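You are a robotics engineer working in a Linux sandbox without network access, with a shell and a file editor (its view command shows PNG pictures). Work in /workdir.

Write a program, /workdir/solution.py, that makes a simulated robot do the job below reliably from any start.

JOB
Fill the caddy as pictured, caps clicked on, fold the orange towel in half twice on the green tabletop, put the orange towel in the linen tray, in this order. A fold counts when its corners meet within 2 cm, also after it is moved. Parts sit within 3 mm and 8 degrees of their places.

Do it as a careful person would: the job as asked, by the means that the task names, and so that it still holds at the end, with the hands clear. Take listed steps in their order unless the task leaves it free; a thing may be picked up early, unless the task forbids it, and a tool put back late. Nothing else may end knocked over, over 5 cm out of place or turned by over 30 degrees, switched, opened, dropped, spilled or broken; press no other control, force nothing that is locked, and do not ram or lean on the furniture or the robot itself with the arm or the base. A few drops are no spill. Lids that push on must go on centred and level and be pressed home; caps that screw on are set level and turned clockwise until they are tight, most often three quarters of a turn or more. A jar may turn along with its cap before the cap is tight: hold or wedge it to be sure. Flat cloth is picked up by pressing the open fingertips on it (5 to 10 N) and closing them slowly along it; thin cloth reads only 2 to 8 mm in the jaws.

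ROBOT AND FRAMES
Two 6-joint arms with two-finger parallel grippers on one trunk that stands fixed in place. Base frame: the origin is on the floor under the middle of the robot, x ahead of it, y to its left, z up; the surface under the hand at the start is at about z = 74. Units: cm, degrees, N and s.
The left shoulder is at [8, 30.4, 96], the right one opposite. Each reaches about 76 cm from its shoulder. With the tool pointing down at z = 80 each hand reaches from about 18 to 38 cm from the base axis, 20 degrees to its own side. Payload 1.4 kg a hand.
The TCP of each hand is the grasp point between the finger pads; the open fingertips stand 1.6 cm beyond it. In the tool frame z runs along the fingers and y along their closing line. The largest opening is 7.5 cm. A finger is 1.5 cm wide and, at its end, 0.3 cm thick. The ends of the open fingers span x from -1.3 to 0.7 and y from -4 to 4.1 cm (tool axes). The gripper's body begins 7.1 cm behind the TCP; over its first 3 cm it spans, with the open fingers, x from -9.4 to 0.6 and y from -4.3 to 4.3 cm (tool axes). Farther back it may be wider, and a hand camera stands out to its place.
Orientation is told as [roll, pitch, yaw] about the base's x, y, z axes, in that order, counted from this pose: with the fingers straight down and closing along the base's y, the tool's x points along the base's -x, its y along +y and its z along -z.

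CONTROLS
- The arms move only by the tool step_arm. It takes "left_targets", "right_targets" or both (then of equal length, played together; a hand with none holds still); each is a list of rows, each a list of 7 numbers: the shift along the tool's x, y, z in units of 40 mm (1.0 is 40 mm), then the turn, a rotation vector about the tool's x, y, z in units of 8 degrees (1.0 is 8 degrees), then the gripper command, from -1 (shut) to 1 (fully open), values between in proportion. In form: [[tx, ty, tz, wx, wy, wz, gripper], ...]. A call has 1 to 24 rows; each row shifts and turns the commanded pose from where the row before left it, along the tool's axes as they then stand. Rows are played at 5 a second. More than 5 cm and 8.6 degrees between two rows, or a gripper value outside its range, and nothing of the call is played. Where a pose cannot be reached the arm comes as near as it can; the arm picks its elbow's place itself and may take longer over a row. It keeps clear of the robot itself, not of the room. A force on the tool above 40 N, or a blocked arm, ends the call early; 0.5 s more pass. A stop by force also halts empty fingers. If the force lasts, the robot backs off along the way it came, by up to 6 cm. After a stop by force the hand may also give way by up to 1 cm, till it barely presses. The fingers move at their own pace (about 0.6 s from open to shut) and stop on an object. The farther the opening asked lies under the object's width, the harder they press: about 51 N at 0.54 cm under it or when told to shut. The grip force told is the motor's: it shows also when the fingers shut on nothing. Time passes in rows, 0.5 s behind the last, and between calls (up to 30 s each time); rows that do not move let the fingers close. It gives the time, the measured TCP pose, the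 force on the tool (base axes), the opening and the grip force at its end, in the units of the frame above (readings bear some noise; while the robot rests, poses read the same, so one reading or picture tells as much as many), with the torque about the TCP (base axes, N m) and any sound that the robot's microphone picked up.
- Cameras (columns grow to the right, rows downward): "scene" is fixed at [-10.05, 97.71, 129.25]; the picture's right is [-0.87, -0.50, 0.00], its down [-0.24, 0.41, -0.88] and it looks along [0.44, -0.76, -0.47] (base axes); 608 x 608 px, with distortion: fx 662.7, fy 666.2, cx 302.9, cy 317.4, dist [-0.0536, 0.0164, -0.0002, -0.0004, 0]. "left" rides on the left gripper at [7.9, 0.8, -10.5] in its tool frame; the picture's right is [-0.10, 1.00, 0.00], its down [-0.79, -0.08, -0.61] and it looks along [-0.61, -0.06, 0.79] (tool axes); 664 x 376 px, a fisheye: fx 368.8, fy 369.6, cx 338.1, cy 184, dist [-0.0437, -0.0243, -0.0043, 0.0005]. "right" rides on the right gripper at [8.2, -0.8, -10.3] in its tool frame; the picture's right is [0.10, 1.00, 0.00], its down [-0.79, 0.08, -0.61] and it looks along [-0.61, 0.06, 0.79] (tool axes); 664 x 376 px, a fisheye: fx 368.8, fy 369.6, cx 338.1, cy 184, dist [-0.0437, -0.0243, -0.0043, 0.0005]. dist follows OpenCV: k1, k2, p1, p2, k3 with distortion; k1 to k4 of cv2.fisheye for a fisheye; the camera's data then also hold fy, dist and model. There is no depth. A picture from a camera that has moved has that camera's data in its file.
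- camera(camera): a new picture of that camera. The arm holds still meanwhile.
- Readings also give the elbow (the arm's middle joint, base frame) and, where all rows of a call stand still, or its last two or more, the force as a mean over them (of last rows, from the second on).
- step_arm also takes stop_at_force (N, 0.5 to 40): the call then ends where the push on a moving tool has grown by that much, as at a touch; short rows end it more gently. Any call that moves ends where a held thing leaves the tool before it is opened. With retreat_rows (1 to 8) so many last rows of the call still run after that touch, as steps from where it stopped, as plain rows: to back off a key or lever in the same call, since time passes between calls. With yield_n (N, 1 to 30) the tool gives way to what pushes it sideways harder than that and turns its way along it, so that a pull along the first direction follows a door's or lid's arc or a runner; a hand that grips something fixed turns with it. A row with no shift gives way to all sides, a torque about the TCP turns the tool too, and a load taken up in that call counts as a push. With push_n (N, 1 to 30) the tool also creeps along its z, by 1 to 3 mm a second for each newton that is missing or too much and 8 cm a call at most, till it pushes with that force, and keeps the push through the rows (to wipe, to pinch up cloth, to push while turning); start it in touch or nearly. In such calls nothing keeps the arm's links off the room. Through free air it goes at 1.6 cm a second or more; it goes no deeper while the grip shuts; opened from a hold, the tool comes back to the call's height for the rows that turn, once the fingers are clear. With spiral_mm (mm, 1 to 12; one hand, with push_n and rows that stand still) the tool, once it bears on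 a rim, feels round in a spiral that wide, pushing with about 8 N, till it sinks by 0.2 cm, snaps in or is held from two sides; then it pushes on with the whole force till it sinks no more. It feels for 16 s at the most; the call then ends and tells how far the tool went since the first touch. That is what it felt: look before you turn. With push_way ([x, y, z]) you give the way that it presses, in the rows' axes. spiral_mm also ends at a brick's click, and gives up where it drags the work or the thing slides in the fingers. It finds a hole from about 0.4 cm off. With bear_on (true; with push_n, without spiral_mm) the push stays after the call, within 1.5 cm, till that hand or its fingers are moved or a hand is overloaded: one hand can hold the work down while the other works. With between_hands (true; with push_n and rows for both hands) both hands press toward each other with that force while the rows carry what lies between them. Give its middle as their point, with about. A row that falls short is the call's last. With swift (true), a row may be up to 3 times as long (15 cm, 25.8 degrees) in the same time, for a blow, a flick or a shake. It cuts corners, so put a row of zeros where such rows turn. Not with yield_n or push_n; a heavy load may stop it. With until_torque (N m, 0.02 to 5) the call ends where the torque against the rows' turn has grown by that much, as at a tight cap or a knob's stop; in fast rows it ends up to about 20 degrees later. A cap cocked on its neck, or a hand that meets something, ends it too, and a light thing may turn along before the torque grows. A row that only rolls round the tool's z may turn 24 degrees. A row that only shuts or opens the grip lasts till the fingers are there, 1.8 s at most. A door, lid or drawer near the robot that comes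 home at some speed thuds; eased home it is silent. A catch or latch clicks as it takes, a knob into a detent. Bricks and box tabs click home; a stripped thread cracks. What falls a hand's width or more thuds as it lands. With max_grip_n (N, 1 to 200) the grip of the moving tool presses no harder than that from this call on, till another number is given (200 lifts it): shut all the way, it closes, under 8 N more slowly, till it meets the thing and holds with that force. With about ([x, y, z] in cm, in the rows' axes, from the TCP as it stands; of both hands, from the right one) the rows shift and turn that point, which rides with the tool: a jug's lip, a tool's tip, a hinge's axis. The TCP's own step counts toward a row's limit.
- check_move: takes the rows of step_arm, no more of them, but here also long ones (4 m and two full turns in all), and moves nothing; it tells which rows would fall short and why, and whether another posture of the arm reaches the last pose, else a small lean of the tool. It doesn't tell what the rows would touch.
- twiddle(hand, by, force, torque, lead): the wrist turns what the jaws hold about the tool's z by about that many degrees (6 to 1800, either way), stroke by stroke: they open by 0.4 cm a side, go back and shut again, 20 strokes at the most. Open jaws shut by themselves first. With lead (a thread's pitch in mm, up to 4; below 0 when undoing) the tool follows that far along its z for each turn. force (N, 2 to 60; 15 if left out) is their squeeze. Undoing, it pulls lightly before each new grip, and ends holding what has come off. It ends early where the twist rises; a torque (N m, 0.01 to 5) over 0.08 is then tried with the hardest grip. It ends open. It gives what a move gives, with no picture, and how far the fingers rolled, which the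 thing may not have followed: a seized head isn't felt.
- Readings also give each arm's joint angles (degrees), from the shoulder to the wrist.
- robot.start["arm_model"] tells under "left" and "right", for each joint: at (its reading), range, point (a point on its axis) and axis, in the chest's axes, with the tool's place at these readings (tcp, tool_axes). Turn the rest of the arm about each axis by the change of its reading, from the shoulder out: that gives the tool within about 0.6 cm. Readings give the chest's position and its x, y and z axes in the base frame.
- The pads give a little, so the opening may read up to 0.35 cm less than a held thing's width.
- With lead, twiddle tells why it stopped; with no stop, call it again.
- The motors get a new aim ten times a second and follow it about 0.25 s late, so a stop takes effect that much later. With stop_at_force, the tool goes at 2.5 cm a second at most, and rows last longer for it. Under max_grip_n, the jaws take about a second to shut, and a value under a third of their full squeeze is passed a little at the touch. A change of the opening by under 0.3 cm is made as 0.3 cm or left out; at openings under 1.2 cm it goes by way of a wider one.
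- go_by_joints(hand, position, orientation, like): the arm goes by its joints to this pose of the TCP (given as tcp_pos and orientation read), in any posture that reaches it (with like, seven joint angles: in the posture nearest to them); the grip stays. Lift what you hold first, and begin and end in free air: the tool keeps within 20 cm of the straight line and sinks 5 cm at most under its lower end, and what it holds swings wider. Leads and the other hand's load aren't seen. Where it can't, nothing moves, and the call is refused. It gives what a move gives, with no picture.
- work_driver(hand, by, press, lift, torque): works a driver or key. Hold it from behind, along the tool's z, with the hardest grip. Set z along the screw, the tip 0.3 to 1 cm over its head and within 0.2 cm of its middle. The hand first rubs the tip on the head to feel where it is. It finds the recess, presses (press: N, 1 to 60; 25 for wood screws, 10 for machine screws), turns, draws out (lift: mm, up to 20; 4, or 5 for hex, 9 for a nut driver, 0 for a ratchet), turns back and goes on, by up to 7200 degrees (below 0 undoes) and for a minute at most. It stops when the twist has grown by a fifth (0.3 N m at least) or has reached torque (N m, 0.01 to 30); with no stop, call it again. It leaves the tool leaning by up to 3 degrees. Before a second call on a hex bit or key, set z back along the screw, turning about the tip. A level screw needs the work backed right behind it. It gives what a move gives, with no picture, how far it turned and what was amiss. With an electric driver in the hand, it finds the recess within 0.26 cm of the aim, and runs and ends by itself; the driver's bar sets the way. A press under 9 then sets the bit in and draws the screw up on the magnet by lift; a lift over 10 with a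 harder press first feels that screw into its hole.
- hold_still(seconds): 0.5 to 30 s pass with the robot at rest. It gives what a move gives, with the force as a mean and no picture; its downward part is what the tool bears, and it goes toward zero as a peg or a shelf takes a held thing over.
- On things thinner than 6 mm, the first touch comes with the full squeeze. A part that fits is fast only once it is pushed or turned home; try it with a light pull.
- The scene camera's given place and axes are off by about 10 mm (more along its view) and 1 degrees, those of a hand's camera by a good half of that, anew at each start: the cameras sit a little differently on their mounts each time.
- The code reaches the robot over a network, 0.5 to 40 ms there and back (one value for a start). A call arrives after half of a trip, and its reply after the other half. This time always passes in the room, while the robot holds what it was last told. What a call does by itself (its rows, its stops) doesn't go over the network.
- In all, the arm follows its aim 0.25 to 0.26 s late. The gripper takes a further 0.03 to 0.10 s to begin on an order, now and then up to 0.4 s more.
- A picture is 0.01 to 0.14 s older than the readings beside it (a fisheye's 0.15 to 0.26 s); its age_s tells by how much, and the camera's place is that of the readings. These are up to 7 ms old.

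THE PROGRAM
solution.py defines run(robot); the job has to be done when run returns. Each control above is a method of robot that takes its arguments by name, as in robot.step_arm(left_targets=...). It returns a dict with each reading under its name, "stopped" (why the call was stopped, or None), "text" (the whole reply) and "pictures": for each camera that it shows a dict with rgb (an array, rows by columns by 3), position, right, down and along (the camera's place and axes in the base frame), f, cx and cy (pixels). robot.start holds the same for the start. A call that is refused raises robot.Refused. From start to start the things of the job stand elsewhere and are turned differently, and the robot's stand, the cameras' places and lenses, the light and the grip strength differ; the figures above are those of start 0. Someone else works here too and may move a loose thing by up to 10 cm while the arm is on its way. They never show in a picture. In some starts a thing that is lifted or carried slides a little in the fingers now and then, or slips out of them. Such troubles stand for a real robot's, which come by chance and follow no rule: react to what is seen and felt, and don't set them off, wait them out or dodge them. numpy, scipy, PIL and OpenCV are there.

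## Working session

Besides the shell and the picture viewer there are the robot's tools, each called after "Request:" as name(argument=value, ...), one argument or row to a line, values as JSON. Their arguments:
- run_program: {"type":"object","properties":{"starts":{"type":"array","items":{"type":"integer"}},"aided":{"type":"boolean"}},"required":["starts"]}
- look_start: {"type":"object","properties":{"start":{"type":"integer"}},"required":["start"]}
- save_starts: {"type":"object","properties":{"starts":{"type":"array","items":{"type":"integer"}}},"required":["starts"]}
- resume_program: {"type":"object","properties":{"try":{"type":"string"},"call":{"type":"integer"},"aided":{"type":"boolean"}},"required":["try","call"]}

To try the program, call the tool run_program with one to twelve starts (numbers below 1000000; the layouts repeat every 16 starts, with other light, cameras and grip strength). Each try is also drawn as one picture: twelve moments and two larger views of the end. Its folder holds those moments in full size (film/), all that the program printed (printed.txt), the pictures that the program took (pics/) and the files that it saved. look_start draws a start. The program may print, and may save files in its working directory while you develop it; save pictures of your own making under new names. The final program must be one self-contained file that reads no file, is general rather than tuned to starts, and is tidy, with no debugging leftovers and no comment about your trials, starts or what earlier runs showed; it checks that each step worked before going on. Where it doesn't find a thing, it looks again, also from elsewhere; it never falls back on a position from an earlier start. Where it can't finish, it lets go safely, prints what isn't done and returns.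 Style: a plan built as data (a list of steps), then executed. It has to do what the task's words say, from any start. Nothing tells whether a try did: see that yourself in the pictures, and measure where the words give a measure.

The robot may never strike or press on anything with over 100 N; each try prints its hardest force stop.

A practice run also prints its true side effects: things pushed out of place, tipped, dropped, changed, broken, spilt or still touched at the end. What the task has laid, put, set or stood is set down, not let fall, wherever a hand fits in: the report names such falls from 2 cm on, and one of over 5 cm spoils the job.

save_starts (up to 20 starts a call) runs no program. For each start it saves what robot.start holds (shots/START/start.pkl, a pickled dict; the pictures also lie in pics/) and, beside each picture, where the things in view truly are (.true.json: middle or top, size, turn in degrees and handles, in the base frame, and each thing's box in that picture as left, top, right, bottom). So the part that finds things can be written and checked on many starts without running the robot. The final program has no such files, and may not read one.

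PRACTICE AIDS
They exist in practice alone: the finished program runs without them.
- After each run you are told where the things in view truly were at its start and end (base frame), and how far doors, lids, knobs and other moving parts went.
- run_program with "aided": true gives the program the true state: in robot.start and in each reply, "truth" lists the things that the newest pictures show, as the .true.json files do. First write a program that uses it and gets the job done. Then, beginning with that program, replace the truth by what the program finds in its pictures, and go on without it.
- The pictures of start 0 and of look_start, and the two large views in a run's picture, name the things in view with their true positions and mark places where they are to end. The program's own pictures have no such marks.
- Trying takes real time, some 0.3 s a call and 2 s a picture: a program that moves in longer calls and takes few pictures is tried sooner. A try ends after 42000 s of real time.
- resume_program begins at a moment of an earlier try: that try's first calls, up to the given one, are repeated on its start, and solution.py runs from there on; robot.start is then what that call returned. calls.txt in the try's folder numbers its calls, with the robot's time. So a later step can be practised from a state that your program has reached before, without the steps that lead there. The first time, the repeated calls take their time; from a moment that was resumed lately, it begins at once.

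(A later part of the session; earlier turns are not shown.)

```bash
cd /workdir; cat src/70_cloth.py dev/tdbg.py dev/lab2.py dev/res.py dev/dbg.py
```

```text
# ---------------------------------------------------------------- the towel in pictures

CLOTH = 0.5
PACE = 0.15

# A corner of the towel's outline: its point, the ways of its two edges (the cloth lies anticlockwise from
# the first), its angle, and how far it is from being a sharp meeting of straight edges.
Corner = namedtuple("Corner", "point edges angle flaw")


def inward(corner):
    return unit(corner.edges[0] + corner.edges[1])


def line_through(points):
    """The middle, direction and scatter of points that lie along a line."""
    middle = points.mean(axis=0)
    _, spread, axes = np.linalg.svd(points - middle, full_matrices=False)
    return middle, axes[0] * np.sign(axes[0] @ (points[-1] - points[0])), spread[1] / math.sqrt(len(points))


def meeting(a, along_a, b, along_b):
    return a + along_a * cross(b - a, along_b)[2] / (cross(along_a, along_b)[2] or 1e-9)


class Silhouette:
    """The towel's outline in a picture, laid on the table: evenly spaced points, anticlockwise from above."""

    def __init__(self, view, thick=CLOTH):
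        self.view = view
        core = cv2.morphologyEx((view.labels == ORANGE).astype(np.uint8), cv2.MORPH_OPEN, np.ones((5, 5), np.uint8))
        rim = (cv2.dilate(core, np.ones((11, 11), np.uint8)) > 0) & (view.ruddy > 0.27) & (view.labels != UNSEEN)
        self.mask, self.loops = np.zeros(core.shape, np.uint8), []
        for contour in cv2.findContours(rim.astype(np.uint8), cv2.RETR_EXTERNAL, cv2.CHAIN_APPROX_NONE)[0]:
            if cv2.contourArea(contour) > 250:
                self.trace(contour, thick)

    def trace(self, contour, thick):
        view, pixels = self.view, contour[:, 0].astype(float)
        smooth = ndimage.gaussian_filter1d(pixels, 2.0, axis=0, mode="wrap")
        normals = unit(np.roll(smooth, -1, axis=0) - np.roll(smooth, 1, axis=0))[:, ::-1] * (-1, 1)
        pixels = ndimage.gaussian_filter1d(pixels, 0.8, axis=0, mode="wrap") + 0.3 * normals
        foot = view.on_level(pixels, TABLE_Z)
        if np.median(foot[:, 0]) > 85 or np.median(np.abs(foot[:, 1])) > 75:
            return
        cv2.fillPoly(self.mask, [contour], 1)
        beyond = np.array([view.labels_at(pixels + reach * normals) for reach in (3, 6, 9)])
        free = (beyond != UNSEEN).all(axis=0) & view.showing(1 << TABLE | 1 << DARK, beyond).any(axis=0)
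        ground = view.on_level(smooth, TABLE_Z)
        out = cross(np.roll(ground, -1, axis=0) - np.roll(ground, 1, axis=0), UP[None])
        turned_away = np.einsum("ij,ij->i", out, foot - view.eye) > 0
        points = view.on_level(pixels, TABLE_Z + thick * ndimage.uniform_filter1d(turned_away * 1.0, 3, mode="wrap"))
        points[:, 2] = TABLE_Z
        run = np.r_[0, np.cumsum(np.minimum(np.linalg.norm(np.diff(points, axis=0), axis=1), 3.0))]
        even = np.arange(0, run[-1], PACE)
        self.loops.append((np.column_stack([np.interp(even, run, axis) for axis in points.T]), np.interp(even, run, free) > 0.99))

    def border(self):
        """The points at which the towel meets the bare table."""
        return np.vstack([np.zeros((0, 3))] + [points[free] for points, free in self.loops])

    def covers(self, points):
        """For points on the table: 1 where the towel shows, 0 where something else does, nan where nothing does."""
        pixels = self.view.project(points)
        shown = self.view.sample(self.mask, pixels.reshape(1, -1, 2)).reshape(pixels.shape[:-1])
        return np.where(self.view.labels_at(pixels) == UNSEEN, np.nan, shown)

    def corners(self, reach=3.0):
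        """Where two straight edges meet at about a right angle, the plainest first."""
        found, far = [], round(reach / PACE)
        for points, free in self.loops:
            if len(points) < 4 * far:
                continue
            ahead, behind = (unit(np.roll(points, -k, axis=0) - points) for k in (far // 2, -far // 2))
            bend = np.degrees(np.arctan2(cross(ahead, behind)[:, 2], np.einsum("ij,ij->i", ahead, behind))) % 360
            for i in np.flatnonzero((bend == ndimage.minimum_filter1d(bend, far, mode="wrap")) & (bend < 135)):
                sides = [np.arange(i + 3 * way, i + far * way, way) % len(points) for way in (1, -1)]
                sides = [side[:np.argmin(np.r_[free[side], False])] for side in sides]
                if min(map(len, sides)) > 0.45 * far and free[i]:
                    (a, first, rough_a), (b, second, rough_b) = (line_through(points[side]) for side in sides)
                    point, angle = meeting(a, first, b, second), (bearing(second) - bearing(first)) % 360
                    blunt = np.linalg.norm(points[np.arange(i - 4, i + 5) % len(points)] - point, axis=1).min()
                    flaw = blunt + 4 * (rough_a + rough_b) + abs(angle - 90) / 60
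                    found.append(Corner(point, np.array([first, second]), angle, flaw))
        return sorted(found, key=lambda corner: corner.flaw)


class Footprint:
    """The part of the table that the towel covers, as far as several pictures agree on it."""

    GRID = lattice((10, 85), (-70, 35), (TABLE_Z + 0.3,) * 2, 0.5).reshape(211, 151, 3)

    def __init__(self, silhouettes):
        votes = np.array([silhouette.covers(self.GRID) for silhouette in silhouettes])
        parts, count = ndimage.label(ndimage.binary_opening((votes == 1).any(axis=0) & ~(votes == 0).any(axis=0)))
        self.mask = parts == 1 + np.argmax(np.bincount(parts.ravel(), minlength=2)[1:])
        self.points = self.GRID[self.mask] * (1, 1, 0) + TABLE_Z * UP
        self.area = 0.25 * len(self.points)
        if self.area < 60:
            raise Trouble("the towel does not show")
        self.middle = self.points.mean(axis=0)

    def ends(self):
        """The two points that lie farthest apart."""
        hull = self.points[ConvexHull(self.points[:, :2]).vertices]
        return hull[list(np.unravel_index(cdist(hull, hull).argmax(), (len(hull),) * 2))]

    def outward(self, point):
        """The way out of the towel at a point of its outline."""
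        return unit(level(point) - self.points[np.linalg.norm(self.points - level(point), axis=1) < 7].mean(axis=0))
TDBG={'n':0,'k':0,'obj':None}
class Counted:
    def __init__(s,robot): s.r=robot
    def __getattr__(s,name):
        f=getattr(s.r,name)
        if name in('start','Refused'): return f
        def g(**k):
            TDBG['n']+=1;r=f(**k)
            for t in r.get('truth') or []: TRUTH[t['name']]=t
            return r
        return g
_snapshot=snapshot
def snapshot(sc):
    d=_snapshot(sc);d['call']=TDBG['n']+1;o=TDBG['obj']
    if o is not None:
        d['state']={k:copy.deepcopy({a.name:x for a,x in v.items()} if isinstance(v,dict) else v) for k,v in vars(o).items() if k not in('rig','scene','hands','left','right','arms')}
    return d
def note(*a): _print('  [%d c%d]'%(len(SNAPS)-1,SNAPS[-1]['call'] if SNAPS else 0),*a,file=LOG,flush=True)
def truec(): return np.array(TRUTH['orange towel']['own_corners'])
def tell(label=''):
    t=TRUTH.get('orange towel');rig=TDBG['rig'];f=lambda v:' '.join('%.1f'%x for x in v)
    hands=['L',f(tip_of(rig.left)),rig.left.width,'R',f(tip_of(rig.right)),rig.right.width]
    if t is None: return note(label,*hands)
    C=truec();note(label,' | '.join(map(f,C)),'sides',f(np.linalg.norm(C-np.roll(C,-1,0),axis=1)),'open',t['lies_open'],*hands)
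def shot(label=''):
    r=TDBG['rig'].robot.camera(camera='scene');cv2.imwrite('s%03d.png'%TDBG['k'],np.asarray(r['pictures']['scene']['rgb'])[...,::-1]);tell('s%d %s'%(TDBG['k'],label));TDBG['k']+=1
def begin(robot,runs=()):
    """a fresh rig, or the state of the snapshot that the try is resumed from"""
    if len(robot.start['pictures'])>1:
        rig=Rig(Counted(robot));TDBG['rig']=rig;return rig,Scene(rig),None
    name,pic=next(iter(robot.start['pictures'].items()))
    def unlike(run,i): return np.abs(cv2.imread('/workdir/runs/%s/r%03d.png'%(run,i))[...,::-1].astype(float)-pic['rgb']).mean()
    close=[(run,i) for run in runs for i,s in enumerate(pickle.load(open('/workdir/runs/%s/snaps.pkl'%run,'rb'))) if norm(vec(*s['pic']['position'])-pic['position'])<0.3]
    rig,sc,snap=resumed(robot,[min(close,key=lambda e:unlike(*e))]);rig.robot=Counted(robot);TDBG['rig']=rig;TDBG['n']=snap.get('call',0)
    for t in snap['truth']: TRUTH[t['name']]=t
    return rig,sc,snap
def adopt(obj,snap):
    TDBG['obj']=obj
    for k,v in (snap or {}).get('state',{}).items(): setattr(obj,k,{getattr(obj.rig,a):x for a,x in v.items()} if isinstance(v,dict) else v)
    return obj
def setup(robot,runs=()):
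    global rig,sc,L,R,H
    rig,sc,snap=begin(robot,runs);L,R=rig.arms;H=Hands(rig,sc);return snap
def see(arm): return Silhouette(sc.look(arm))
def go(lines,**k): H.steer({a:[l[a] for l in lines] for a in lines[0]},**k)
def taut(make,w0,w1,step=2,lim=1.2):
    for w in np.arange(w0,w1,step):
        go([make(w)],rest=1);got=(tip_of(L)-tip_of(R))[1];note('  w',w,round(got,2),L.width,R.width)
        if w-got>lim: break
    return got
def corners(arm,thick=CLOTH):
    cs=[c for c in Silhouette(sc.look(arm),thick).corners() if c.flaw<0.9];note('corners',arm.name,[(c.point[:2].round(1).tolist(),round(c.angle),round(float(c.flaw),2),round(bearing(inward(c)))) for c in cs]);return cs
def take(arm,c,toward,depth=3.8,side=1.5,gap=1.2,pitch=-15,way=1):
    for k in range(2):
        i=int(np.argmax(c.edges@unit(level(toward)-c.point)));along=c.edges[i];into=cross(UP,along)*(1-2*i)
        p=H.plan(arm,c.point+depth*into+side*along,-into,depth+gap,[bearing(along*way)],pitch)
        if k==0:
            H.hover(arm,p,2.5);c=min(corners(arm)+[c._replace(point=c.point+1.5*UP)],key=lambda d:norm(d.point-c.point));c=c._replace(point=level(c.point))
    ok=H.pinch(arm,p);see(arm);tell('took');return p
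PITCH={'left':-15,'right':-15}
def sheet(x,z,y,w,fwd=0,yaw=0):
    u=heading(yaw+90)
    for f in range(fwd,130,2):
        P={a:hand_at(vec(x,y,z)+a.side*u*w/2,yaw-90,f,PITCH[a.name]) for a in (L,R)}
        if all(a.reaches(T,margin=3) for a,T in P.items()): return P
    raise Trouble('no sheet pose %s'%((x,y,z),))
def line(x,z,yl,w,yaws,pitch=(0,0)): return {L:hand_at((x,yl,z),yaws[0],0,pitch[0]),R:hand_at((x,yl-w,z),yaws[1],0,pitch[1])}
def run(robot):
    try: body(robot)
    except Exception as e:
        import traceback;print('TROUBLE',e);note(' < '.join('%s:%d'%(f.name,f.lineno) for f in traceback.extract_tb(e.__traceback__)[::-1]))
    finally: dump()
def near(arm,p,thick=CLOTH):
    cs=Silhouette(sc.look(arm),thick).corners();c=min(cs+[Corner(p+5*UP,np.eye(3)[:2],0,9)],key=lambda c:norm(c.point-p)+2*min(c.flaw,1));c=c._replace(point=level(c.point))
    note('corner',arm.name,c.point[:2],round(c.angle),round(float(c.flaw),2),round(bearing(inward(c))),'tip',tip_of(arm));return c
def tails(B,t=1): return {a:near(a,B[a],t).point for a in (L,R)}
def pinches(B,d,z,way,opening=6.8,side=1.8):
    u=unit(B[L]-B[R]);f=cross(u,UP)
    return {a:Pinch(B[a]+way*d*f-a.side*side*u+z*UP,-way*f,opening,bearing(f)-90,PITCH[a.name],2) for a in (L,R)}
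def at(B,d,z,way,roll=0): return {a:hand_at(p.point,p.yaw,roll,p.pitch) for a,p in pinches(B,d,z,way).items()}
def resumed(robot,runs):
    class F: start=pickle.load(open('/workdir/shots/0/start.pkl','rb'))
    rig=Rig(F);sc=Scene(rig);rig.robot=robot
    name,pic=next(iter(robot.start['pictures'].items()))
    allsn=[(norm(vec(*s['pic']['position'])-pic['position']),run,i,s) for run,i in runs for s in [pickle.load(open('/workdir/runs/%s/snaps.pkl'%run,'rb'))[i]]]
    d,run,i,snap=min(allsn,key=lambda e:e[0]);note('resumed',run,i,d)
    n=len(snap['mean']);sc.mean[:n]=snap['mean'];sc.cov[:n,:n]=snap['cov']
    for a in rig.arms: vars(a).update(copy.deepcopy(snap['arms'][a.name]))
    for n,(h,o,pl,se) in snap['things'].items():
        t=sc.things[n];t.holder=None if h is None else sc.things.get(h) or getattr(rig,h);t.offset=o;t.placed=pl;t.seated=se
    return rig,sc,snap
import time,pickle
np.set_printoptions(suppress=True,linewidth=250,precision=2)
NAMES={'caddy':'shower caddy','blue bottle':'shampoo bottle','green bottle':'shower gel bottle','pink bottle':'conditioner bottle','mug':'tooth mug','blue cap':'blue bottle cap','green cap':'green bottle cap','pink cap':'pink bottle cap','soap':'guest soap','brush':'small nail brush','coin holder':'token holder','coin':'shower coin'}
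TRUTH={};SNAPS=[];KEYS=set()
_print=print;LOG=open('log.txt','w')
def note(*a): _print('  [%d]'%(len(SNAPS)-1),*a,file=LOG,flush=True)
def print(*a): note('##',*a);_print(' '.join(map(str,a))[:150])
def snapshot(sc):
    return dict(mean=sc.mean.copy(),cov=sc.cov.copy(),arms={a.name:{k:copy.deepcopy(v) for k,v in vars(a).items() if k not in('errors','index','kin')} for a in sc.rig.arms},
        things={n:(t.holder.name if t.holder else None,t.offset,t.placed,t.seated) for n,t in sc.things.items()})
_look=Scene.look
def _look2(self,arm):
    rb=self.rig.robot;snap=snapshot(self);snap['arm']=arm.name
    class P:
        def camera(s,camera):
            p=rb.camera(camera=camera);snap['truth']=p.get('truth',[]);snap['pic']={k:v for k,v in p['pictures'][camera].items() if k!='rgb'};return p
    self.rig.robot=P()
    try: v=_look(self,arm)
    finally: self.rig.robot=rb
    for t in snap['truth']: TRUTH[t['name']]=t
    v.number=len(SNAPS);SNAPS.append(snap);cv2.imwrite('r%03d.png'%v.number,v.rgb[...,::-1].astype(np.uint8));return v
Scene.look=_look2
_update=Scene.update
def _update2(self,view,wanted=None):
    seen=_update(self,view,wanted)
    im=np.ascontiguousarray(view.rgb[...,::-1].astype(np.uint8))
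    for t in self.things.values():
        if t.found:
            for x in outline(view,t.shape,t.pose(),self.around(view,t))[1]: cv2.circle(im,tuple(np.rint(x*16).astype(int)),10,(0,0,255) if t in seen else (255,255,0),-1,cv2.LINE_AA,4)
    cv2.imwrite('o%03d.jpg'%view.number,im[::-1,::-1])
    return seen
Scene.update=_update2
_take=Rig.take
def _take2(self,reply):
    new=[k for k in reply if not k.startswith(('left','right','chest')) and k not in('stopped','text','t','pictures','truth','stops so far')]
    if new: note('REPLY t',reply.get('t'),{k:reply[k] for k in new})
    _take(self,reply)
Rig.take=_take2
def tru(n): return np.array(TRUTH[NAMES[n]]['centre']) if NAMES[n] in TRUTH else np.zeros(3)
def dump(): pickle.dump(SNAPS,open('snaps.pkl','wb'))
```

```bash
cd /workdir; cat src/30_vision.py src/50_reach.py; grep -n "def \|^class " src/40_scene.py src/35_things.py
```

```text
# ---------------------------------------------------------------- pictures

OTHER, TABLE, BLUE, GREEN, PINK, ORANGE, YELLOW, WOOD, PALE, GREY, DARK, UNSEEN = range(12)


class View:
    """A picture with its lens, its pose in the base frame and a colour label for each pixel."""

    def __init__(self, picture):
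        self.rgb = np.asarray(picture["rgb"], np.float32)
        self.height, self.width = self.rgb.shape[:2]
        self.focal = vec(picture["f"], picture["fy"])
        self.centre = vec(picture["cx"], picture["cy"])
        self.dist = np.array(picture["dist"], float)
        self.fisheye = picture["model"] == "fisheye"
        self.pose = camera_pose(picture)
        self.labels = self.label_colours()

    def label_colours(self):
        """Colours are judged against the tabletop's, which takes out exposure and colour cast."""
        level = np.log(cv2.GaussianBlur(self.rgb, (0, 0), 0.7) + 8)
        red, blue, bright = level[..., 0] - level[..., 1], level[..., 2] - level[..., 1], level.max(axis=2)
        table = (red < -0.07) & (red > -0.45) & (blue < -0.03) & (blue > -0.45) & (bright > 4.2)
        usual = (-0.16, -0.21, 5.0)
        if table.sum() > 4000:
            usual = [np.median(channel[table]) for channel in (red, blue, bright)]
        red, blue, bright = red - usual[0], blue - usual[1], bright - usual[2]
        shade = np.minimum(bright, 0)
        labels = np.full(red.shape, OTHER, np.uint8)
        neutral = (red > 0.08) & (red < 0.42) & (blue > -0.16) & (blue < 0.42)
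        labels[neutral] = GREY
        labels[neutral & (bright > -0.3)] = PALE
        labels[(bright < -0.55) & (red > -0.05) & (red < 0.5) & (blue > -0.25)] = DARK
        labels[(red < 0.085) & (blue < 0.13) & (blue > -0.6)] = TABLE
        labels[(red > 0.15) & (blue < -0.2)] = WOOD
        labels[(bright < -1.05) | ((bright < -0.7) & (red > 0.085))] = DARK
        labels[(red > 0.1) & (red < 0.62) & (blue < -0.6 + 0.3 * shade)] = YELLOW
        labels[(red > 0.56 - 0.15 * shade) & (blue < 0.08)] = ORANGE
        labels[(red > 0.42 - 0.1 * shade) & (blue > 0.13)] = PINK
        labels[(red < 0.1) & (blue - 0.25 * red > 0.42)] = BLUE
        labels[(red < -0.1) & (blue < -0.1) & (red + blue < -0.42 + 0.65 * shade)] = GREEN
        self.creamy, self.ruddy = bright - 3 * blue, red
        return labels

    @property
    def eye(self):
        return self.pose[:3, 3]

    def project(self, points):
        """Pixels of base-frame points; those behind or far beside the camera land outside the picture."""
        local = (np.asarray(points, float) - self.eye) @ self.pose[:3, :3]
        radius = np.maximum(np.hypot(local[..., 0], local[..., 1]), 1e-9)
        angle = np.arctan2(radius, local[..., 2])
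        k = self.dist
        if self.fisheye:
            a = angle * angle
            spread = np.where(angle < 1.15, angle * (1 + a * (k[0] + a * (k[1] + a * (k[2] + a * k[3])))), 2 * angle)
        else:
            a = np.tan(np.minimum(angle, 1.0)) ** 2
            spread = np.sqrt(a) * (1 + a * (k[0] + a * k[1]))
        return self.centre + self.focal * local[..., :2] * (spread / radius)[..., None]

    def rays(self, pixels):
        flat = (np.asarray(pixels, float) - self.centre) / self.focal
        spread = np.maximum(np.linalg.norm(flat, axis=-1), 1e-9)
        k, guess = self.dist, spread
        for _ in range(12):
            a = guess * guess
            grown = 1 + a * (k[0] + a * (k[1] + (a * (k[2] + a * k[3]) if self.fisheye else 0)))
            guess = np.minimum(spread / grown, 1.25)
        angle = guess if self.fisheye else np.arctan(guess)
        local = np.concatenate([flat * (np.sin(angle) / spread)[..., None], np.cos(angle)[..., None]], axis=-1)
        return local @ self.pose[:3, :3].T

    def on_level(self, pixels, z):
        rays = self.rays(pixels)
        return self.eye + rays * ((z - self.eye[2]) / np.minimum(rays[..., 2], -1e-3))[..., None]

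    def inside(self, pixels, border=0):
        u, v = pixels[..., 0], pixels[..., 1]
        within_lens = np.linalg.norm((pixels - self.centre) / self.focal, axis=-1) < 0.93
        return (u >= border) & (v >= border) & (u <= self.width - 1 - border) & (v <= self.height - 1 - border) & within_lens

    def labels_at(self, pixels):
        u = np.clip(np.rint(pixels[..., 0]), 0, self.width - 1).astype(int)
        v = np.clip(np.rint(pixels[..., 1]), 0, self.height - 1).astype(int)
        return np.where(self.inside(pixels), self.labels[v, u], UNSEEN)

    def cover(self, shape, T, grow=0):
        """The pixels that a shape takes up."""
        mask = np.zeros((self.height, self.width), np.uint8)
        for piece in shape:
            pixels = self.project(apply(T, piece.points))
            if self.inside(pixels, -30).any():
                cv2.fillConvexPoly(mask, cv2.convexHull(np.rint(pixels).astype(np.int32)), 1)
        kernel = np.ones((2 * abs(grow) + 1,) * 2, np.uint8)
        return (cv2.dilate if grow > 0 else cv2.erode)(mask, kernel) > 0

    def facing(self, solids):
        """The pixels whose rays meet large solids that stand in the base frame."""
        grid = np.stack(np.meshgrid(np.arange(2, self.width, 4), np.arange(2, self.height, 4)), axis=-1)
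        met = np.any([np.isfinite(solid.entry(self.eye, self.rays(grid).reshape(-1, 3))) for solid in solids], axis=0)
        return cv2.resize(met.reshape(grid.shape[:2]).astype(np.uint8), (self.width, self.height)) > 0

    def showing(self, colours, labels=None):
        return (colours >> (self.labels if labels is None else labels).astype(int)) & 1 > 0

    def sample(self, image, pixels):
        pixels = pixels.astype(np.float32)
        return cv2.remap(image, pixels[..., 0], pixels[..., 1], cv2.INTER_LINEAR, borderMode=cv2.BORDER_REPLICATE)

    def find_edges(self, pixels, normals, colours, reach, against_dark):
        """Along each normal, how far off the nearest place lies where the wanted colour ends (nan: none)."""
        offsets = np.arange(-reach - 4, reach + 4.01, 0.5)
        lines = pixels[:, None] + offsets[None, :, None] * normals[:, None]
        labels = self.labels_at(lines)
        own = self.showing(colours[:, None], labels).astype(int)
        unknown = (labels == UNSEEN) | ((labels == DARK) & (own == 0) & (not against_dark))
        middle = np.arange(8, len(offsets) - 8)
        before = sum(own[:, middle - k] for k in (0, 1, 3, 5))
        after = sum(own[:, middle + k] | unknown[:, middle + k] for k in (3, 5, 7))
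        ends = (before == 4) & (own[:, middle + 1] == 0) & (after == 0)
        nearest = middle[np.argmin(np.where(ends, np.abs(offsets[middle]), 1e3), axis=1)]
        window = np.arange(-6, 7)
        profile = self.sample(self.rgb, lines)[np.arange(len(pixels))[:, None], nearest[:, None] + window]
        change = profile[:, -2:].mean(axis=1) - profile[:, :2].mean(axis=1)
        slope = np.einsum("nkc,nc->nk", profile[:, 2:] - profile[:, :-2], unit(change))
        weight = np.maximum(slope - 0.4 * slope.max(axis=1, keepdims=True), 0)
        found = offsets[nearest] + 0.5 * (weight @ window[1:-1]) / np.maximum(weight.sum(axis=1), 1e-6)
        found[~ends.any(axis=1) | (np.linalg.norm(change, axis=1) < 12)] = np.nan
        return found, ~unknown[:, len(offsets) // 2 + np.arange(-6, 7, 3)].any(axis=1)


# ---------------------------------------------------------------- shapes and their outlines

class Piece:
    """A convex solid whose outline shows in the given colours."""

    def __init__(self, corners, colours, spacing=0.3, is_round=False):
        self.corners, self.is_round = np.asarray(corners, float), is_round
        self.low, self.high = self.corners.min(axis=0), self.corners.max(axis=0)
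        self.colours = sum(1 << colour for colour in colours)
        hull = ConvexHull(self.corners)
        self.planes = np.unique(hull.equations.round(6), axis=0)
        self.middle = self.corners.mean(axis=0)
        self.radius = np.linalg.norm(self.corners - self.middle, axis=1).max()
        rows = []
        for face, (triangle, neighbours) in enumerate(zip(hull.simplices, hull.neighbors)):
            for k, other in enumerate(neighbours):
                first, second = hull.equations[face, :3], hull.equations[other, :3]
                if other > face and first @ second < 0.9999:
                    a, b = self.corners[np.delete(triangle, k)]
                    count = max(1, round(norm(b - a) / spacing))
                    rows += [(a + (b - a) * (i + 0.5) / count, unit(b - a), first, second) for i in range(count)]
        self.points, self.tangents, self.first, self.second = np.array(rows).transpose(1, 0, 2)

    def painted(self, *colours):
        piece = copy.copy(self)
        piece.colours = sum(1 << colour for colour in colours)
        return piece

    def moved(self, shift):
        piece = copy.copy(self)
        for name in ("corners", "points", "middle", "low", "high"):
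            setattr(piece, name, getattr(self, name) + shift)
        piece.planes = np.column_stack([self.planes[:, :3], self.planes[:, 3] - self.planes[:, :3] @ shift])
        return piece

    def entry(self, eye, rays):
        """Distance at which each ray enters the solid (inf: it misses), in the solid's frame."""
        gap = -(self.planes[:, :3] @ eye + self.planes[:, 3])
        rate = rays @ self.planes[:, :3].T
        reach = gap / np.where(np.abs(rate) < 1e-9, 1e-9, rate)
        enter = np.where(rate < 0, reach, -np.inf).max(axis=1)
        leave = np.where(rate >= 0, reach, np.inf).min(axis=1)
        return np.where((enter < leave) & (leave > 0), enter, np.inf)

    def gap(self, points):
        """Distance of points from the upright column that holds the solid (below 0: inside)."""
        aside, half = np.abs(points - (self.low + self.high) / 2)[:, :2], (self.high - self.low)[:2] / 2
        over = np.linalg.norm(aside, axis=1, keepdims=True) - half[0] if self.is_round else aside - half
        over = np.column_stack([over, points[:, 2] - self.high[2]])
        return np.linalg.norm(np.maximum(over, 0), axis=1) + np.minimum(over.max(axis=1), 0)


def turned(profile, colours, at=(0, 0), sides=36):
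    """A solid of revolution from (radius, height) pairs."""
    angles = np.arange(sides) * 2 * np.pi / sides
    corners = [(at[0] + r * math.cos(a), at[1] + r * math.sin(a), z) for r, z in profile for a in angles]
    return Piece(corners, colours, is_round=True)


def block(size, low, colours, at=(0, 0), rounding=0.0, spacing=0.3):
    signs = np.array([(x, y, z) for x in (-1, 1) for y in (-1, 1) for z in (-1, 1)], float)
    bulge = unit(np.array([(x, y, z) for x in range(3) for y in range(3) for z in range(3) if max(x, y, z) == 2], float))
    corners = (np.array(size) / 2 - rounding + rounding * (bulge if rounding else bulge[:1]))[None] * signs[:, None]
    return Piece(corners.reshape(-1, 3) + (at[0], at[1], low + size[2] / 2), colours, spacing)


def outline(view, shape, T, others=(), whole=False):
    """The visible outline of a shape at pose T: points, their pixels, outward normals and colours."""
    eye = apply(inverse(T), view.eye)
    solids = [(piece, T) for piece in shape] + [(piece, place) for pieces, place in others for piece in pieces]
    found = []
    for piece in shape:
        if not piece.colours:
            continue
        sight = piece.points - eye
        rim = (np.einsum("ij,ij->i", piece.first, sight) < 0) != (np.einsum("ij,ij->i", piece.second, sight) < 0)
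        out = unit(np.cross(piece.tangents[rim], sight[rim]))
        out *= np.sign(np.einsum("ij,ij->i", out, (piece.first + piece.second)[rim]))[:, None]
        points, out, along = apply(T, piece.points[rim]), out @ T[:3, :3].T, piece.tangents[rim] @ T[:3, :3].T
        depth = np.linalg.norm(points - view.eye, axis=1)
        rays = unit(points + out * (2.0 * depth / view.focal[0])[:, None] - view.eye)
        clear = np.ones(len(points), bool)
        for solid, place in solids:
            to_middle = apply(place, solid.middle) - view.eye
            near = np.linalg.norm(np.cross(rays, to_middle), axis=1) < solid.radius
            if solid is not piece and near.any():
                hit = solid.entry(apply(inverse(place), view.eye), rays[near] @ place[:3, :3])
                clear[near] &= np.isinf(hit) if solid.colours & piece.colours or not solid.colours else hit > depth[near] - 0.4
        found.append((points[clear], out[clear], along[clear], np.full(clear.sum(), piece.colours)))
    points, out, along, colours = (np.concatenate(column) for column in zip(*found))
    pixels = view.project(points)
    normals = unit(view.project(points + 0.01 * along) - pixels)[:, ::-1] * (1, -1)
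    normals *= np.sign(np.einsum("ij,ij->i", normals, view.project(points + 0.01 * out) - pixels))[:, None]
    shown = view.inside(pixels, 3) | whole
    return points[shown], pixels[shown], normals[shown], colours[shown]


class Fit:
    """A shape's pose as a picture shows it, with how much of the outline bears it out."""

    def __init__(self, T, information=None, matched=0, share=0.0):
        self.pose, self.matched, self.share = T, matched, share
        self.information = np.zeros((6, 6)) if information is None else information

    def good(self, matched=20, share=0.55):
        return self.matched >= matched and self.share >= share


def stiffness(shift, turn):
    """The weight of a prior from its spreads: cm along, and degrees about, the base's axes."""
    return np.diag(1 / np.r_[np.broadcast_to(shift, 3), np.radians(np.broadcast_to(turn, 3))] ** 2)


def fit_outline(view, shape, start, prior, others=(), reach=12, against_dark=False, centre=None):
    """Move a shape from its start pose until its outline lies on the picture's colour edges."""
    T, centre = start, start if centre is None else centre
    fit = Fit(start)
    for span in [reach, reach] + [s for s in (24, 12, 6, 6) if s < reach] + [3, 3]:
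        points, pixels, normals, colours = outline(view, shape, T, others)
        if len(points) < 6:
            return Fit(start)
        off, visible = view.find_edges(pixels, normals, colours, span, against_dark)
        seen = np.isfinite(off)
        if seen.sum() < 6:
            return Fit(start)
        points, pixels, normals, off = points[seen], pixels[seen], normals[seen], off[seen]
        rate = np.stack([np.einsum("ij,ij->i", view.project(points + 0.01 * axis) - pixels, normals) for axis in np.eye(3)], 1) / 0.01
        J = np.hstack([rate, np.cross(points - T[:3, 3], rate)])
        step, pull = np.zeros(6), prior @ difference(centre, T)
        for width in (span / 2, span / 3, span / 5, span / 5):
            weight = 1 / (1 + ((off - J @ step) / width) ** 2) ** 2 / max(width, 0.8) ** 2
            information = J.T @ (J * weight[:, None])
            step = np.linalg.solve(information + prior, J.T @ (weight * off) + pull)
        T = nudged(T, step)
        matched = int((np.abs(off - J @ step) < 1.3).sum())
        fit = Fit(T, information, matched, matched / max(matched, visible.sum(), 1))
    return fit


def on_table(x, y, yaw=0.0):
    return pose((x, y, TABLE_Z), turn_z(yaw))


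def search(view, shape, centre, reach, yaws, slack=0.3):
    """Places on the table, as x, y and yaw, where the picture shows a shape's outline, best first."""
    axis = np.arange(-reach, reach + 0.01, 1.3 * slack)
    grid = np.stack(np.meshgrid(axis + centre[0], axis + centre[1], [TABLE_Z]), axis=-1).reshape(-1, 3)
    key = shape[-1]
    away = cv2.distanceTransform((~view.showing(key.colours)).astype(np.uint8), cv2.DIST_L2, 3)
    pixels, scales = view.project(grid + key.middle), view.focal[0] / np.linalg.norm(grid - view.eye, axis=1)
    near = view.sample(away, pixels.reshape(len(axis), -1, 2)).ravel() < 0.35 * key.radius * scales
    seeds = near & view.inside(pixels) & (scales > 5)
    grid, scales = grid[seeds], scales[seeds]
    cells = np.unique(grid[:, :2] // 6, axis=0, return_inverse=True)[1].ravel()
    found = []
    for cell in np.unique(cells):
        places, scale = grid[cells == cell], scales[cells == cell].mean()
        middle = places.mean(axis=0)
        for yaw in yaws:
            points, _, normals, colours = outline(view, shape, pose(middle, turn_z(yaw)), whole=True)
            some = slice(None, None, 1 + len(points) // 48)
            pixels = view.project(points[some] + (places - middle)[:, None])
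            inner, outer = (view.labels_at(pixels + sign * max(slack * scale, 2.0) * normals[some]) for sign in (-1, 1))
            seen = (inner != UNSEEN) & (outer != UNSEEN)
            borne = seen & view.showing(colours[some], inner) & ~view.showing(colours[some], outer)
            scores = borne.sum(axis=1) / np.maximum(seen.sum(axis=1), 0.7 * seen.shape[1] + 1e-6)
            found.append((scores.max(), vec(*places[scores.argmax(), :2], yaw)))
    best = []
    for score, spot in sorted(found, key=lambda entry: -entry[0]):
        if score > 0.42 and all(norm((spot - other)[:2]) > 1.5 for other in best):
            best.append(spot)
    return best[:4]
# ---------------------------------------------------------------- room for the hand

CRUISE = 90.0


@functools.lru_cache(maxsize=32)
def finger_points(opening):
    points = []
    for z in np.arange(1.65, -6.5, -0.8):
        back = np.interp(-z, (-1.65, 0.62, 2.9, 4.9, 5.6), (-0.75, -2.55, -4.7, -7.7, -9.6))
        thickness = np.interp(-z, (-1.65, 0.62, 3.0, 6.0), (0.3, 0.7, 1.6, 2.4))
        for x in np.linspace(back, 0.55, 2 + int(0.55 - back)):
            outer = opening / 2 + np.interp(x, (back, 0.55), (0.3 + 0.25 * thickness, thickness))
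            points += [(x, side * y, z) for side in (1, -1) for y in (opening / 2, outer)]
    return np.array(points)


def clearance(scene, T, opening, between=()):
    """How near the hand at T comes to anything but the table. The fingers may touch what is between them."""
    body = apply(T, HAND_BODY)
    points = np.vstack([body, apply(T, finger_points(round(opening, 1)))])
    gaps = [from_trunk(points) - 0.5, body[:, 2].min() - TABLE_Z - 0.8]
    if scene.caddy.found:
        local = apply(inverse(scene.caddy.pose()), points)
        gaps.append((0.8 * (7.5 + 0.73 * local[:, 2] - local[:, 0])).min())
    for thing in scene.things.values():
        if thing.found and not isinstance(thing.holder, Arm):
            local = apply(inverse(thing.pose()), body if thing in between else points)
            local = local[np.linalg.norm(local, axis=1) < 18]
            low = 2.1 if thing is scene.caddy else 0.0
            gaps += [piece.gap(local).min() for piece in thing.shape if len(local) and piece.high[2] > low]
    return min(gaps)


def bulk(arm, q):
    """Balls that make up an arm at these joint angles: their middles and radii."""
    T, joints, _ = arm.kin.chain(q)
    hand = apply(T, np.vstack([HAND_BODY, finger_points(5.0)[::4]]))
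    links = np.vstack([np.linspace(joints[i], joints[i + 1], count) for i, count in ((2, 9), (3, 3), (4, 3))])
    return np.vstack([hand, links]), np.r_[np.zeros(len(hand)), np.full(len(links), 4.5)]


def apart(arm, T, other, q=None):
    """How far an arm with its hand at T keeps from the other arm."""
    joints = arm.joints_for(T)
    if joints is None:
        return -math.inf
    (mine, sizes), (theirs, their_sizes) = bulk(arm, joints), bulk(other, other.here if q is None else q)
    return (cdist(mine, theirs) - sizes[:, None] - their_sizes).min()


def facing(arm, point):
    """The hand's most natural yaw at a point."""
    return float(np.clip(0.6 * bearing(point - arm.kin.points[0]), -45, 45))


def in_line_of_sight(scene, eye, point):
    """Whether neither the robot nor a tall thing stands between an eye and a point."""
    rays = unit(point + np.array([(0, 0, 0), (0, 0, TABLE_Z - point[2])]) - eye)
    solids = [(piece, np.eye(4)) for piece in FURNITURE]
    solids += [(piece, thing.pose()) for thing in scene.things.values() if thing.found and thing.height > 5
               and not isinstance(thing.holder, Arm) and norm((thing.pose()[:3, 3] - point)[:2]) > 2 for piece in thing.shape[:3]]
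    return all(piece.entry(apply(inverse(T), eye), rays @ T[:3, :3]).min() > norm(point - eye) for piece, T in solids)


def vantage(scene, arm, point, height, pitch=-5.0, yaw=None):
    """A free pose, with the TCP at a height, from which the hand's camera has a point well in view."""
    yaw = facing(arm, point) if yaw is None else yaw
    choices = itertools.product((0, 15, -15, 30, -30, 50, -50, 75, -75, 100, -100), (0, 10, -10, -20, 20), (25, 18, 32), (0, 4))
    hidden = []
    for turn, lean, angle, rise in sorted(choices, key=lambda c: abs(c[0]) + 1.5 * abs(c[1]) + 2 * abs(c[2] - 25) + 6 * c[3]):
        R = tool_axes(0, pitch + lean, yaw + turn)
        eye, ray = R @ arm.mount[:3, 3], R @ vec(-math.sin(math.radians(angle)), 0, math.cos(math.radians(angle)))
        if ray[2] < -0.3:
            T = pose(point - eye - ray * (point[2] - eye[2] - height - rise) / ray[2], R)
            clear = in_line_of_sight(scene, T[:3, 3] + eye, point)
            if (clear or not hidden) and clearance(scene, T, WIDEST) > 1.5 and arm.reaches(T):
                if clear:
                    return T
                hidden.append(T)
    if not hidden:
        raise Trouble(f"the {arm.name} hand finds no place to look at {point.round()} from")
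    return hidden[0]


# A grip: the height of the point taken on the thing, that point in the tool's frame, the jaws' width for each
# turn of the hand against the thing (None: any turn), the squeeze, the room beside the fingers, the best pitch.
Grip = namedtuple("Grip", "height point widths force room pitch")

# A hold: the hand's poses in the frames of the thing and of its seat, and the jaws' width on it and before.
Hold = namedtuple("Hold", "pick place width opening gaps cost")


def comfort(gap):
    return float(np.interp(gap, (-1, 0, 0.5, 1.5), (-6, -2, -0.4, 0)))


def choose_hold(scene, arm, thing, grip, base, seat, ways_in, shunned=()):
    """How to take a thing and seat it upright, with the most room for the hand at both ends.

    ways_in are the poses, in the seat's frame, that the thing passes on its way there.
    """
    thin, lying = thing.name == "coin", thing.pose()
    between = (thing, thing.holder, None if base is scene.caddy else base)

    def best(at, turn, roll, pitch, opening, tried=()):
        ranked, upright = [], bearing(at[:3, 0])
        for yaw in range(-120, 121, 10) if turn is None else [wrap(upright + turn)]:
            R = tool_axes(roll, pitch, yaw)
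            T = pose(apply(at, (0, 0, grip.height)) - R @ grip.point, R)
            gap = clearance(scene, T, opening, between)
            repeats = sum(math.degrees(norm(rotvec(R @ other.T))) < 14 for other in tried)
            hidden = at is lying and not in_line_of_sight(scene, apply(T, arm.mount[:3, 3]) + 3 * UP, at[:3, 3] + UP)
            cost = abs(wrap(yaw - facing(arm, at[:3, 3]))) / 150 + 0.8 * repeats + 0.5 * hidden - comfort(gap)
            ranked.append((cost, gap, T))
        for cost, gap, T in sorted(ranked, key=lambda entry: entry[0]):
            passed = [shifted(T, 5 * UP)] if at is lying else [at @ way @ inverse(at) @ T for way in ways_in]
            if gap > -0.6 and arm.reaches(T, *passed, margin=3.0):
                least = min(gap, clearance(scene, passed[-1], opening, between))
                return cost + comfort(gap) - comfort(least), least, inverse(at) @ T
        return math.inf, None, None

    def cheapest(entries):
        return min(entries, key=lambda entry: entry[0])

    def taken(turns, width, roll, pitches):
        entries = []
        for room, turn, pitch in itertools.product((grip.room, 0.55 * grip.room), turns, pitches):
            opening = min(WIDEST, width + 2 * room)
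            cost, gap, T = best(lying, turn, roll, pitch, opening, shunned)
            entries.append((cost + 0.6 * (grip.room - room) + abs(pitch - grip.pitch) / 120, gap, T, opening))
        return cheapest(entries)

    options, pitches = [], range(30, -51, -5)
    any_way = taken((0, 180), grip.widths[0], 0, pitches) if thin else None
    for (turn, width), pitch in itertools.product(grip.widths.items(), pitches):
        turns = [None] if turn is None else [turn, turn + 180]
        for roll in range(-12, 13, 3) if thin else (0, 8, -8) if turn else (0,):
            cost, gap, place = cheapest(best(seat, way, roll, pitch, width + 0.5) for way in turns)
            if place is not None:
                pick = any_way or taken(turns, width, roll, [pitch])
                cost += pick[0] + abs(pitch - grip.pitch) / 120 + abs(roll) / 30 + 0.3 * bool(turn)
                options.append((cost, Hold(pick[2], place, width, pick[3], (pick[1], gap), cost)))
    cost, hold = min(options, key=lambda entry: entry[0], default=(math.inf, None))
    return hold if cost < math.inf else None


def free_spots(scene, thing):
    """Places on the table that are easy to reach, the clearest first."""
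    others = np.array([other.pose()[:3, 3] for other in scene.things.values() if other.found and other is not thing])
    others = np.vstack([others, apply(scene.caddy.pose(), lattice((-6, 6), (-11, 11), (0, 0), 4))])
    spots = lattice((30, 42), (10, 50), (TABLE_Z, TABLE_Z), 2.0)
    room = np.linalg.norm((spots[:, None] - others)[..., :2], axis=2).min(axis=1)
    worth = np.minimum(room, 11) - 0.1 * np.linalg.norm(spots - thing.pose()[:3, 3], axis=1)
    return [spots[i] for i in np.argsort(-worth) if scene.may_lie_at(spots[i] + (-3, 3, 0))]
src/40_scene.py:3:class Scene:
src/40_scene.py:6:    def __init__(self, rig):
src/40_scene.py:18:    def look(self, arm):
src/40_scene.py:35:    def held_by(self, arm):
src/40_scene.py:38:    def rates(self, view, where, index):
src/40_scene.py:47:    def correct(self, view, H, spread, step, information):
src/40_scene.py:55:    def measure_fingers(self, view, fingers):
src/40_scene.py:63:    def spread_of(self, view, thing):
src/40_scene.py:74:    def around(self, view, thing):
src/40_scene.py:81:    def forget(self, thing, spot, shift=3.0, turn=15.0):
src/40_scene.py:87:    def measure(self, view, thing, start=None, share=0.6):
src/40_scene.py:110:    def find(self, view, thing, roam=0.0):
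src/40_scene.py:137:    def in_plain_sight(self, view, thing):
src/40_scene.py:149:    def candidates(self, view, thing, centre, reach):
src/40_scene.py:164:    def may_lie_at(self, spot):
src/40_scene.py:169:    def update(self, view, wanted=None):
src/40_scene.py:187:    def mask(self, view, thing):
src/40_scene.py:197:    def glance(self):
src/40_scene.py:207:    def shows_table(self, view, thing):
src/40_scene.py:212:    def refit(self, view, thing, about, prior):
src/40_scene.py:232:    def measure_held(self, view, thing):
src/40_scene.py:242:    def measure_seated(self, view, thing):
src/35_things.py:12:def bottle_shape(colour):
src/35_things.py:20:def cap_shape(colour):
src/35_things.py:24:def ring_shape(colour, at=(0, 0)):
src/35_things.py:28:def disc(radius, thickness, colours):
src/35_things.py:36:def finger_shape(width):
src/35_things.py:40:        def level(z, front, back, thickness):
src/35_things.py:70:class Thing:
src/35_things.py:73:    def __init__(self, name, shape, period=0, rough=None):
src/35_things.py:81:    def found(self):
src/35_things.py:84:    def pose(self):
src/35_things.py:87:    def put_on(self, holder, offset, seated=False):
src/35_things.py:90:    def lose(self):
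src/35_things.py:94:def job_things():
```

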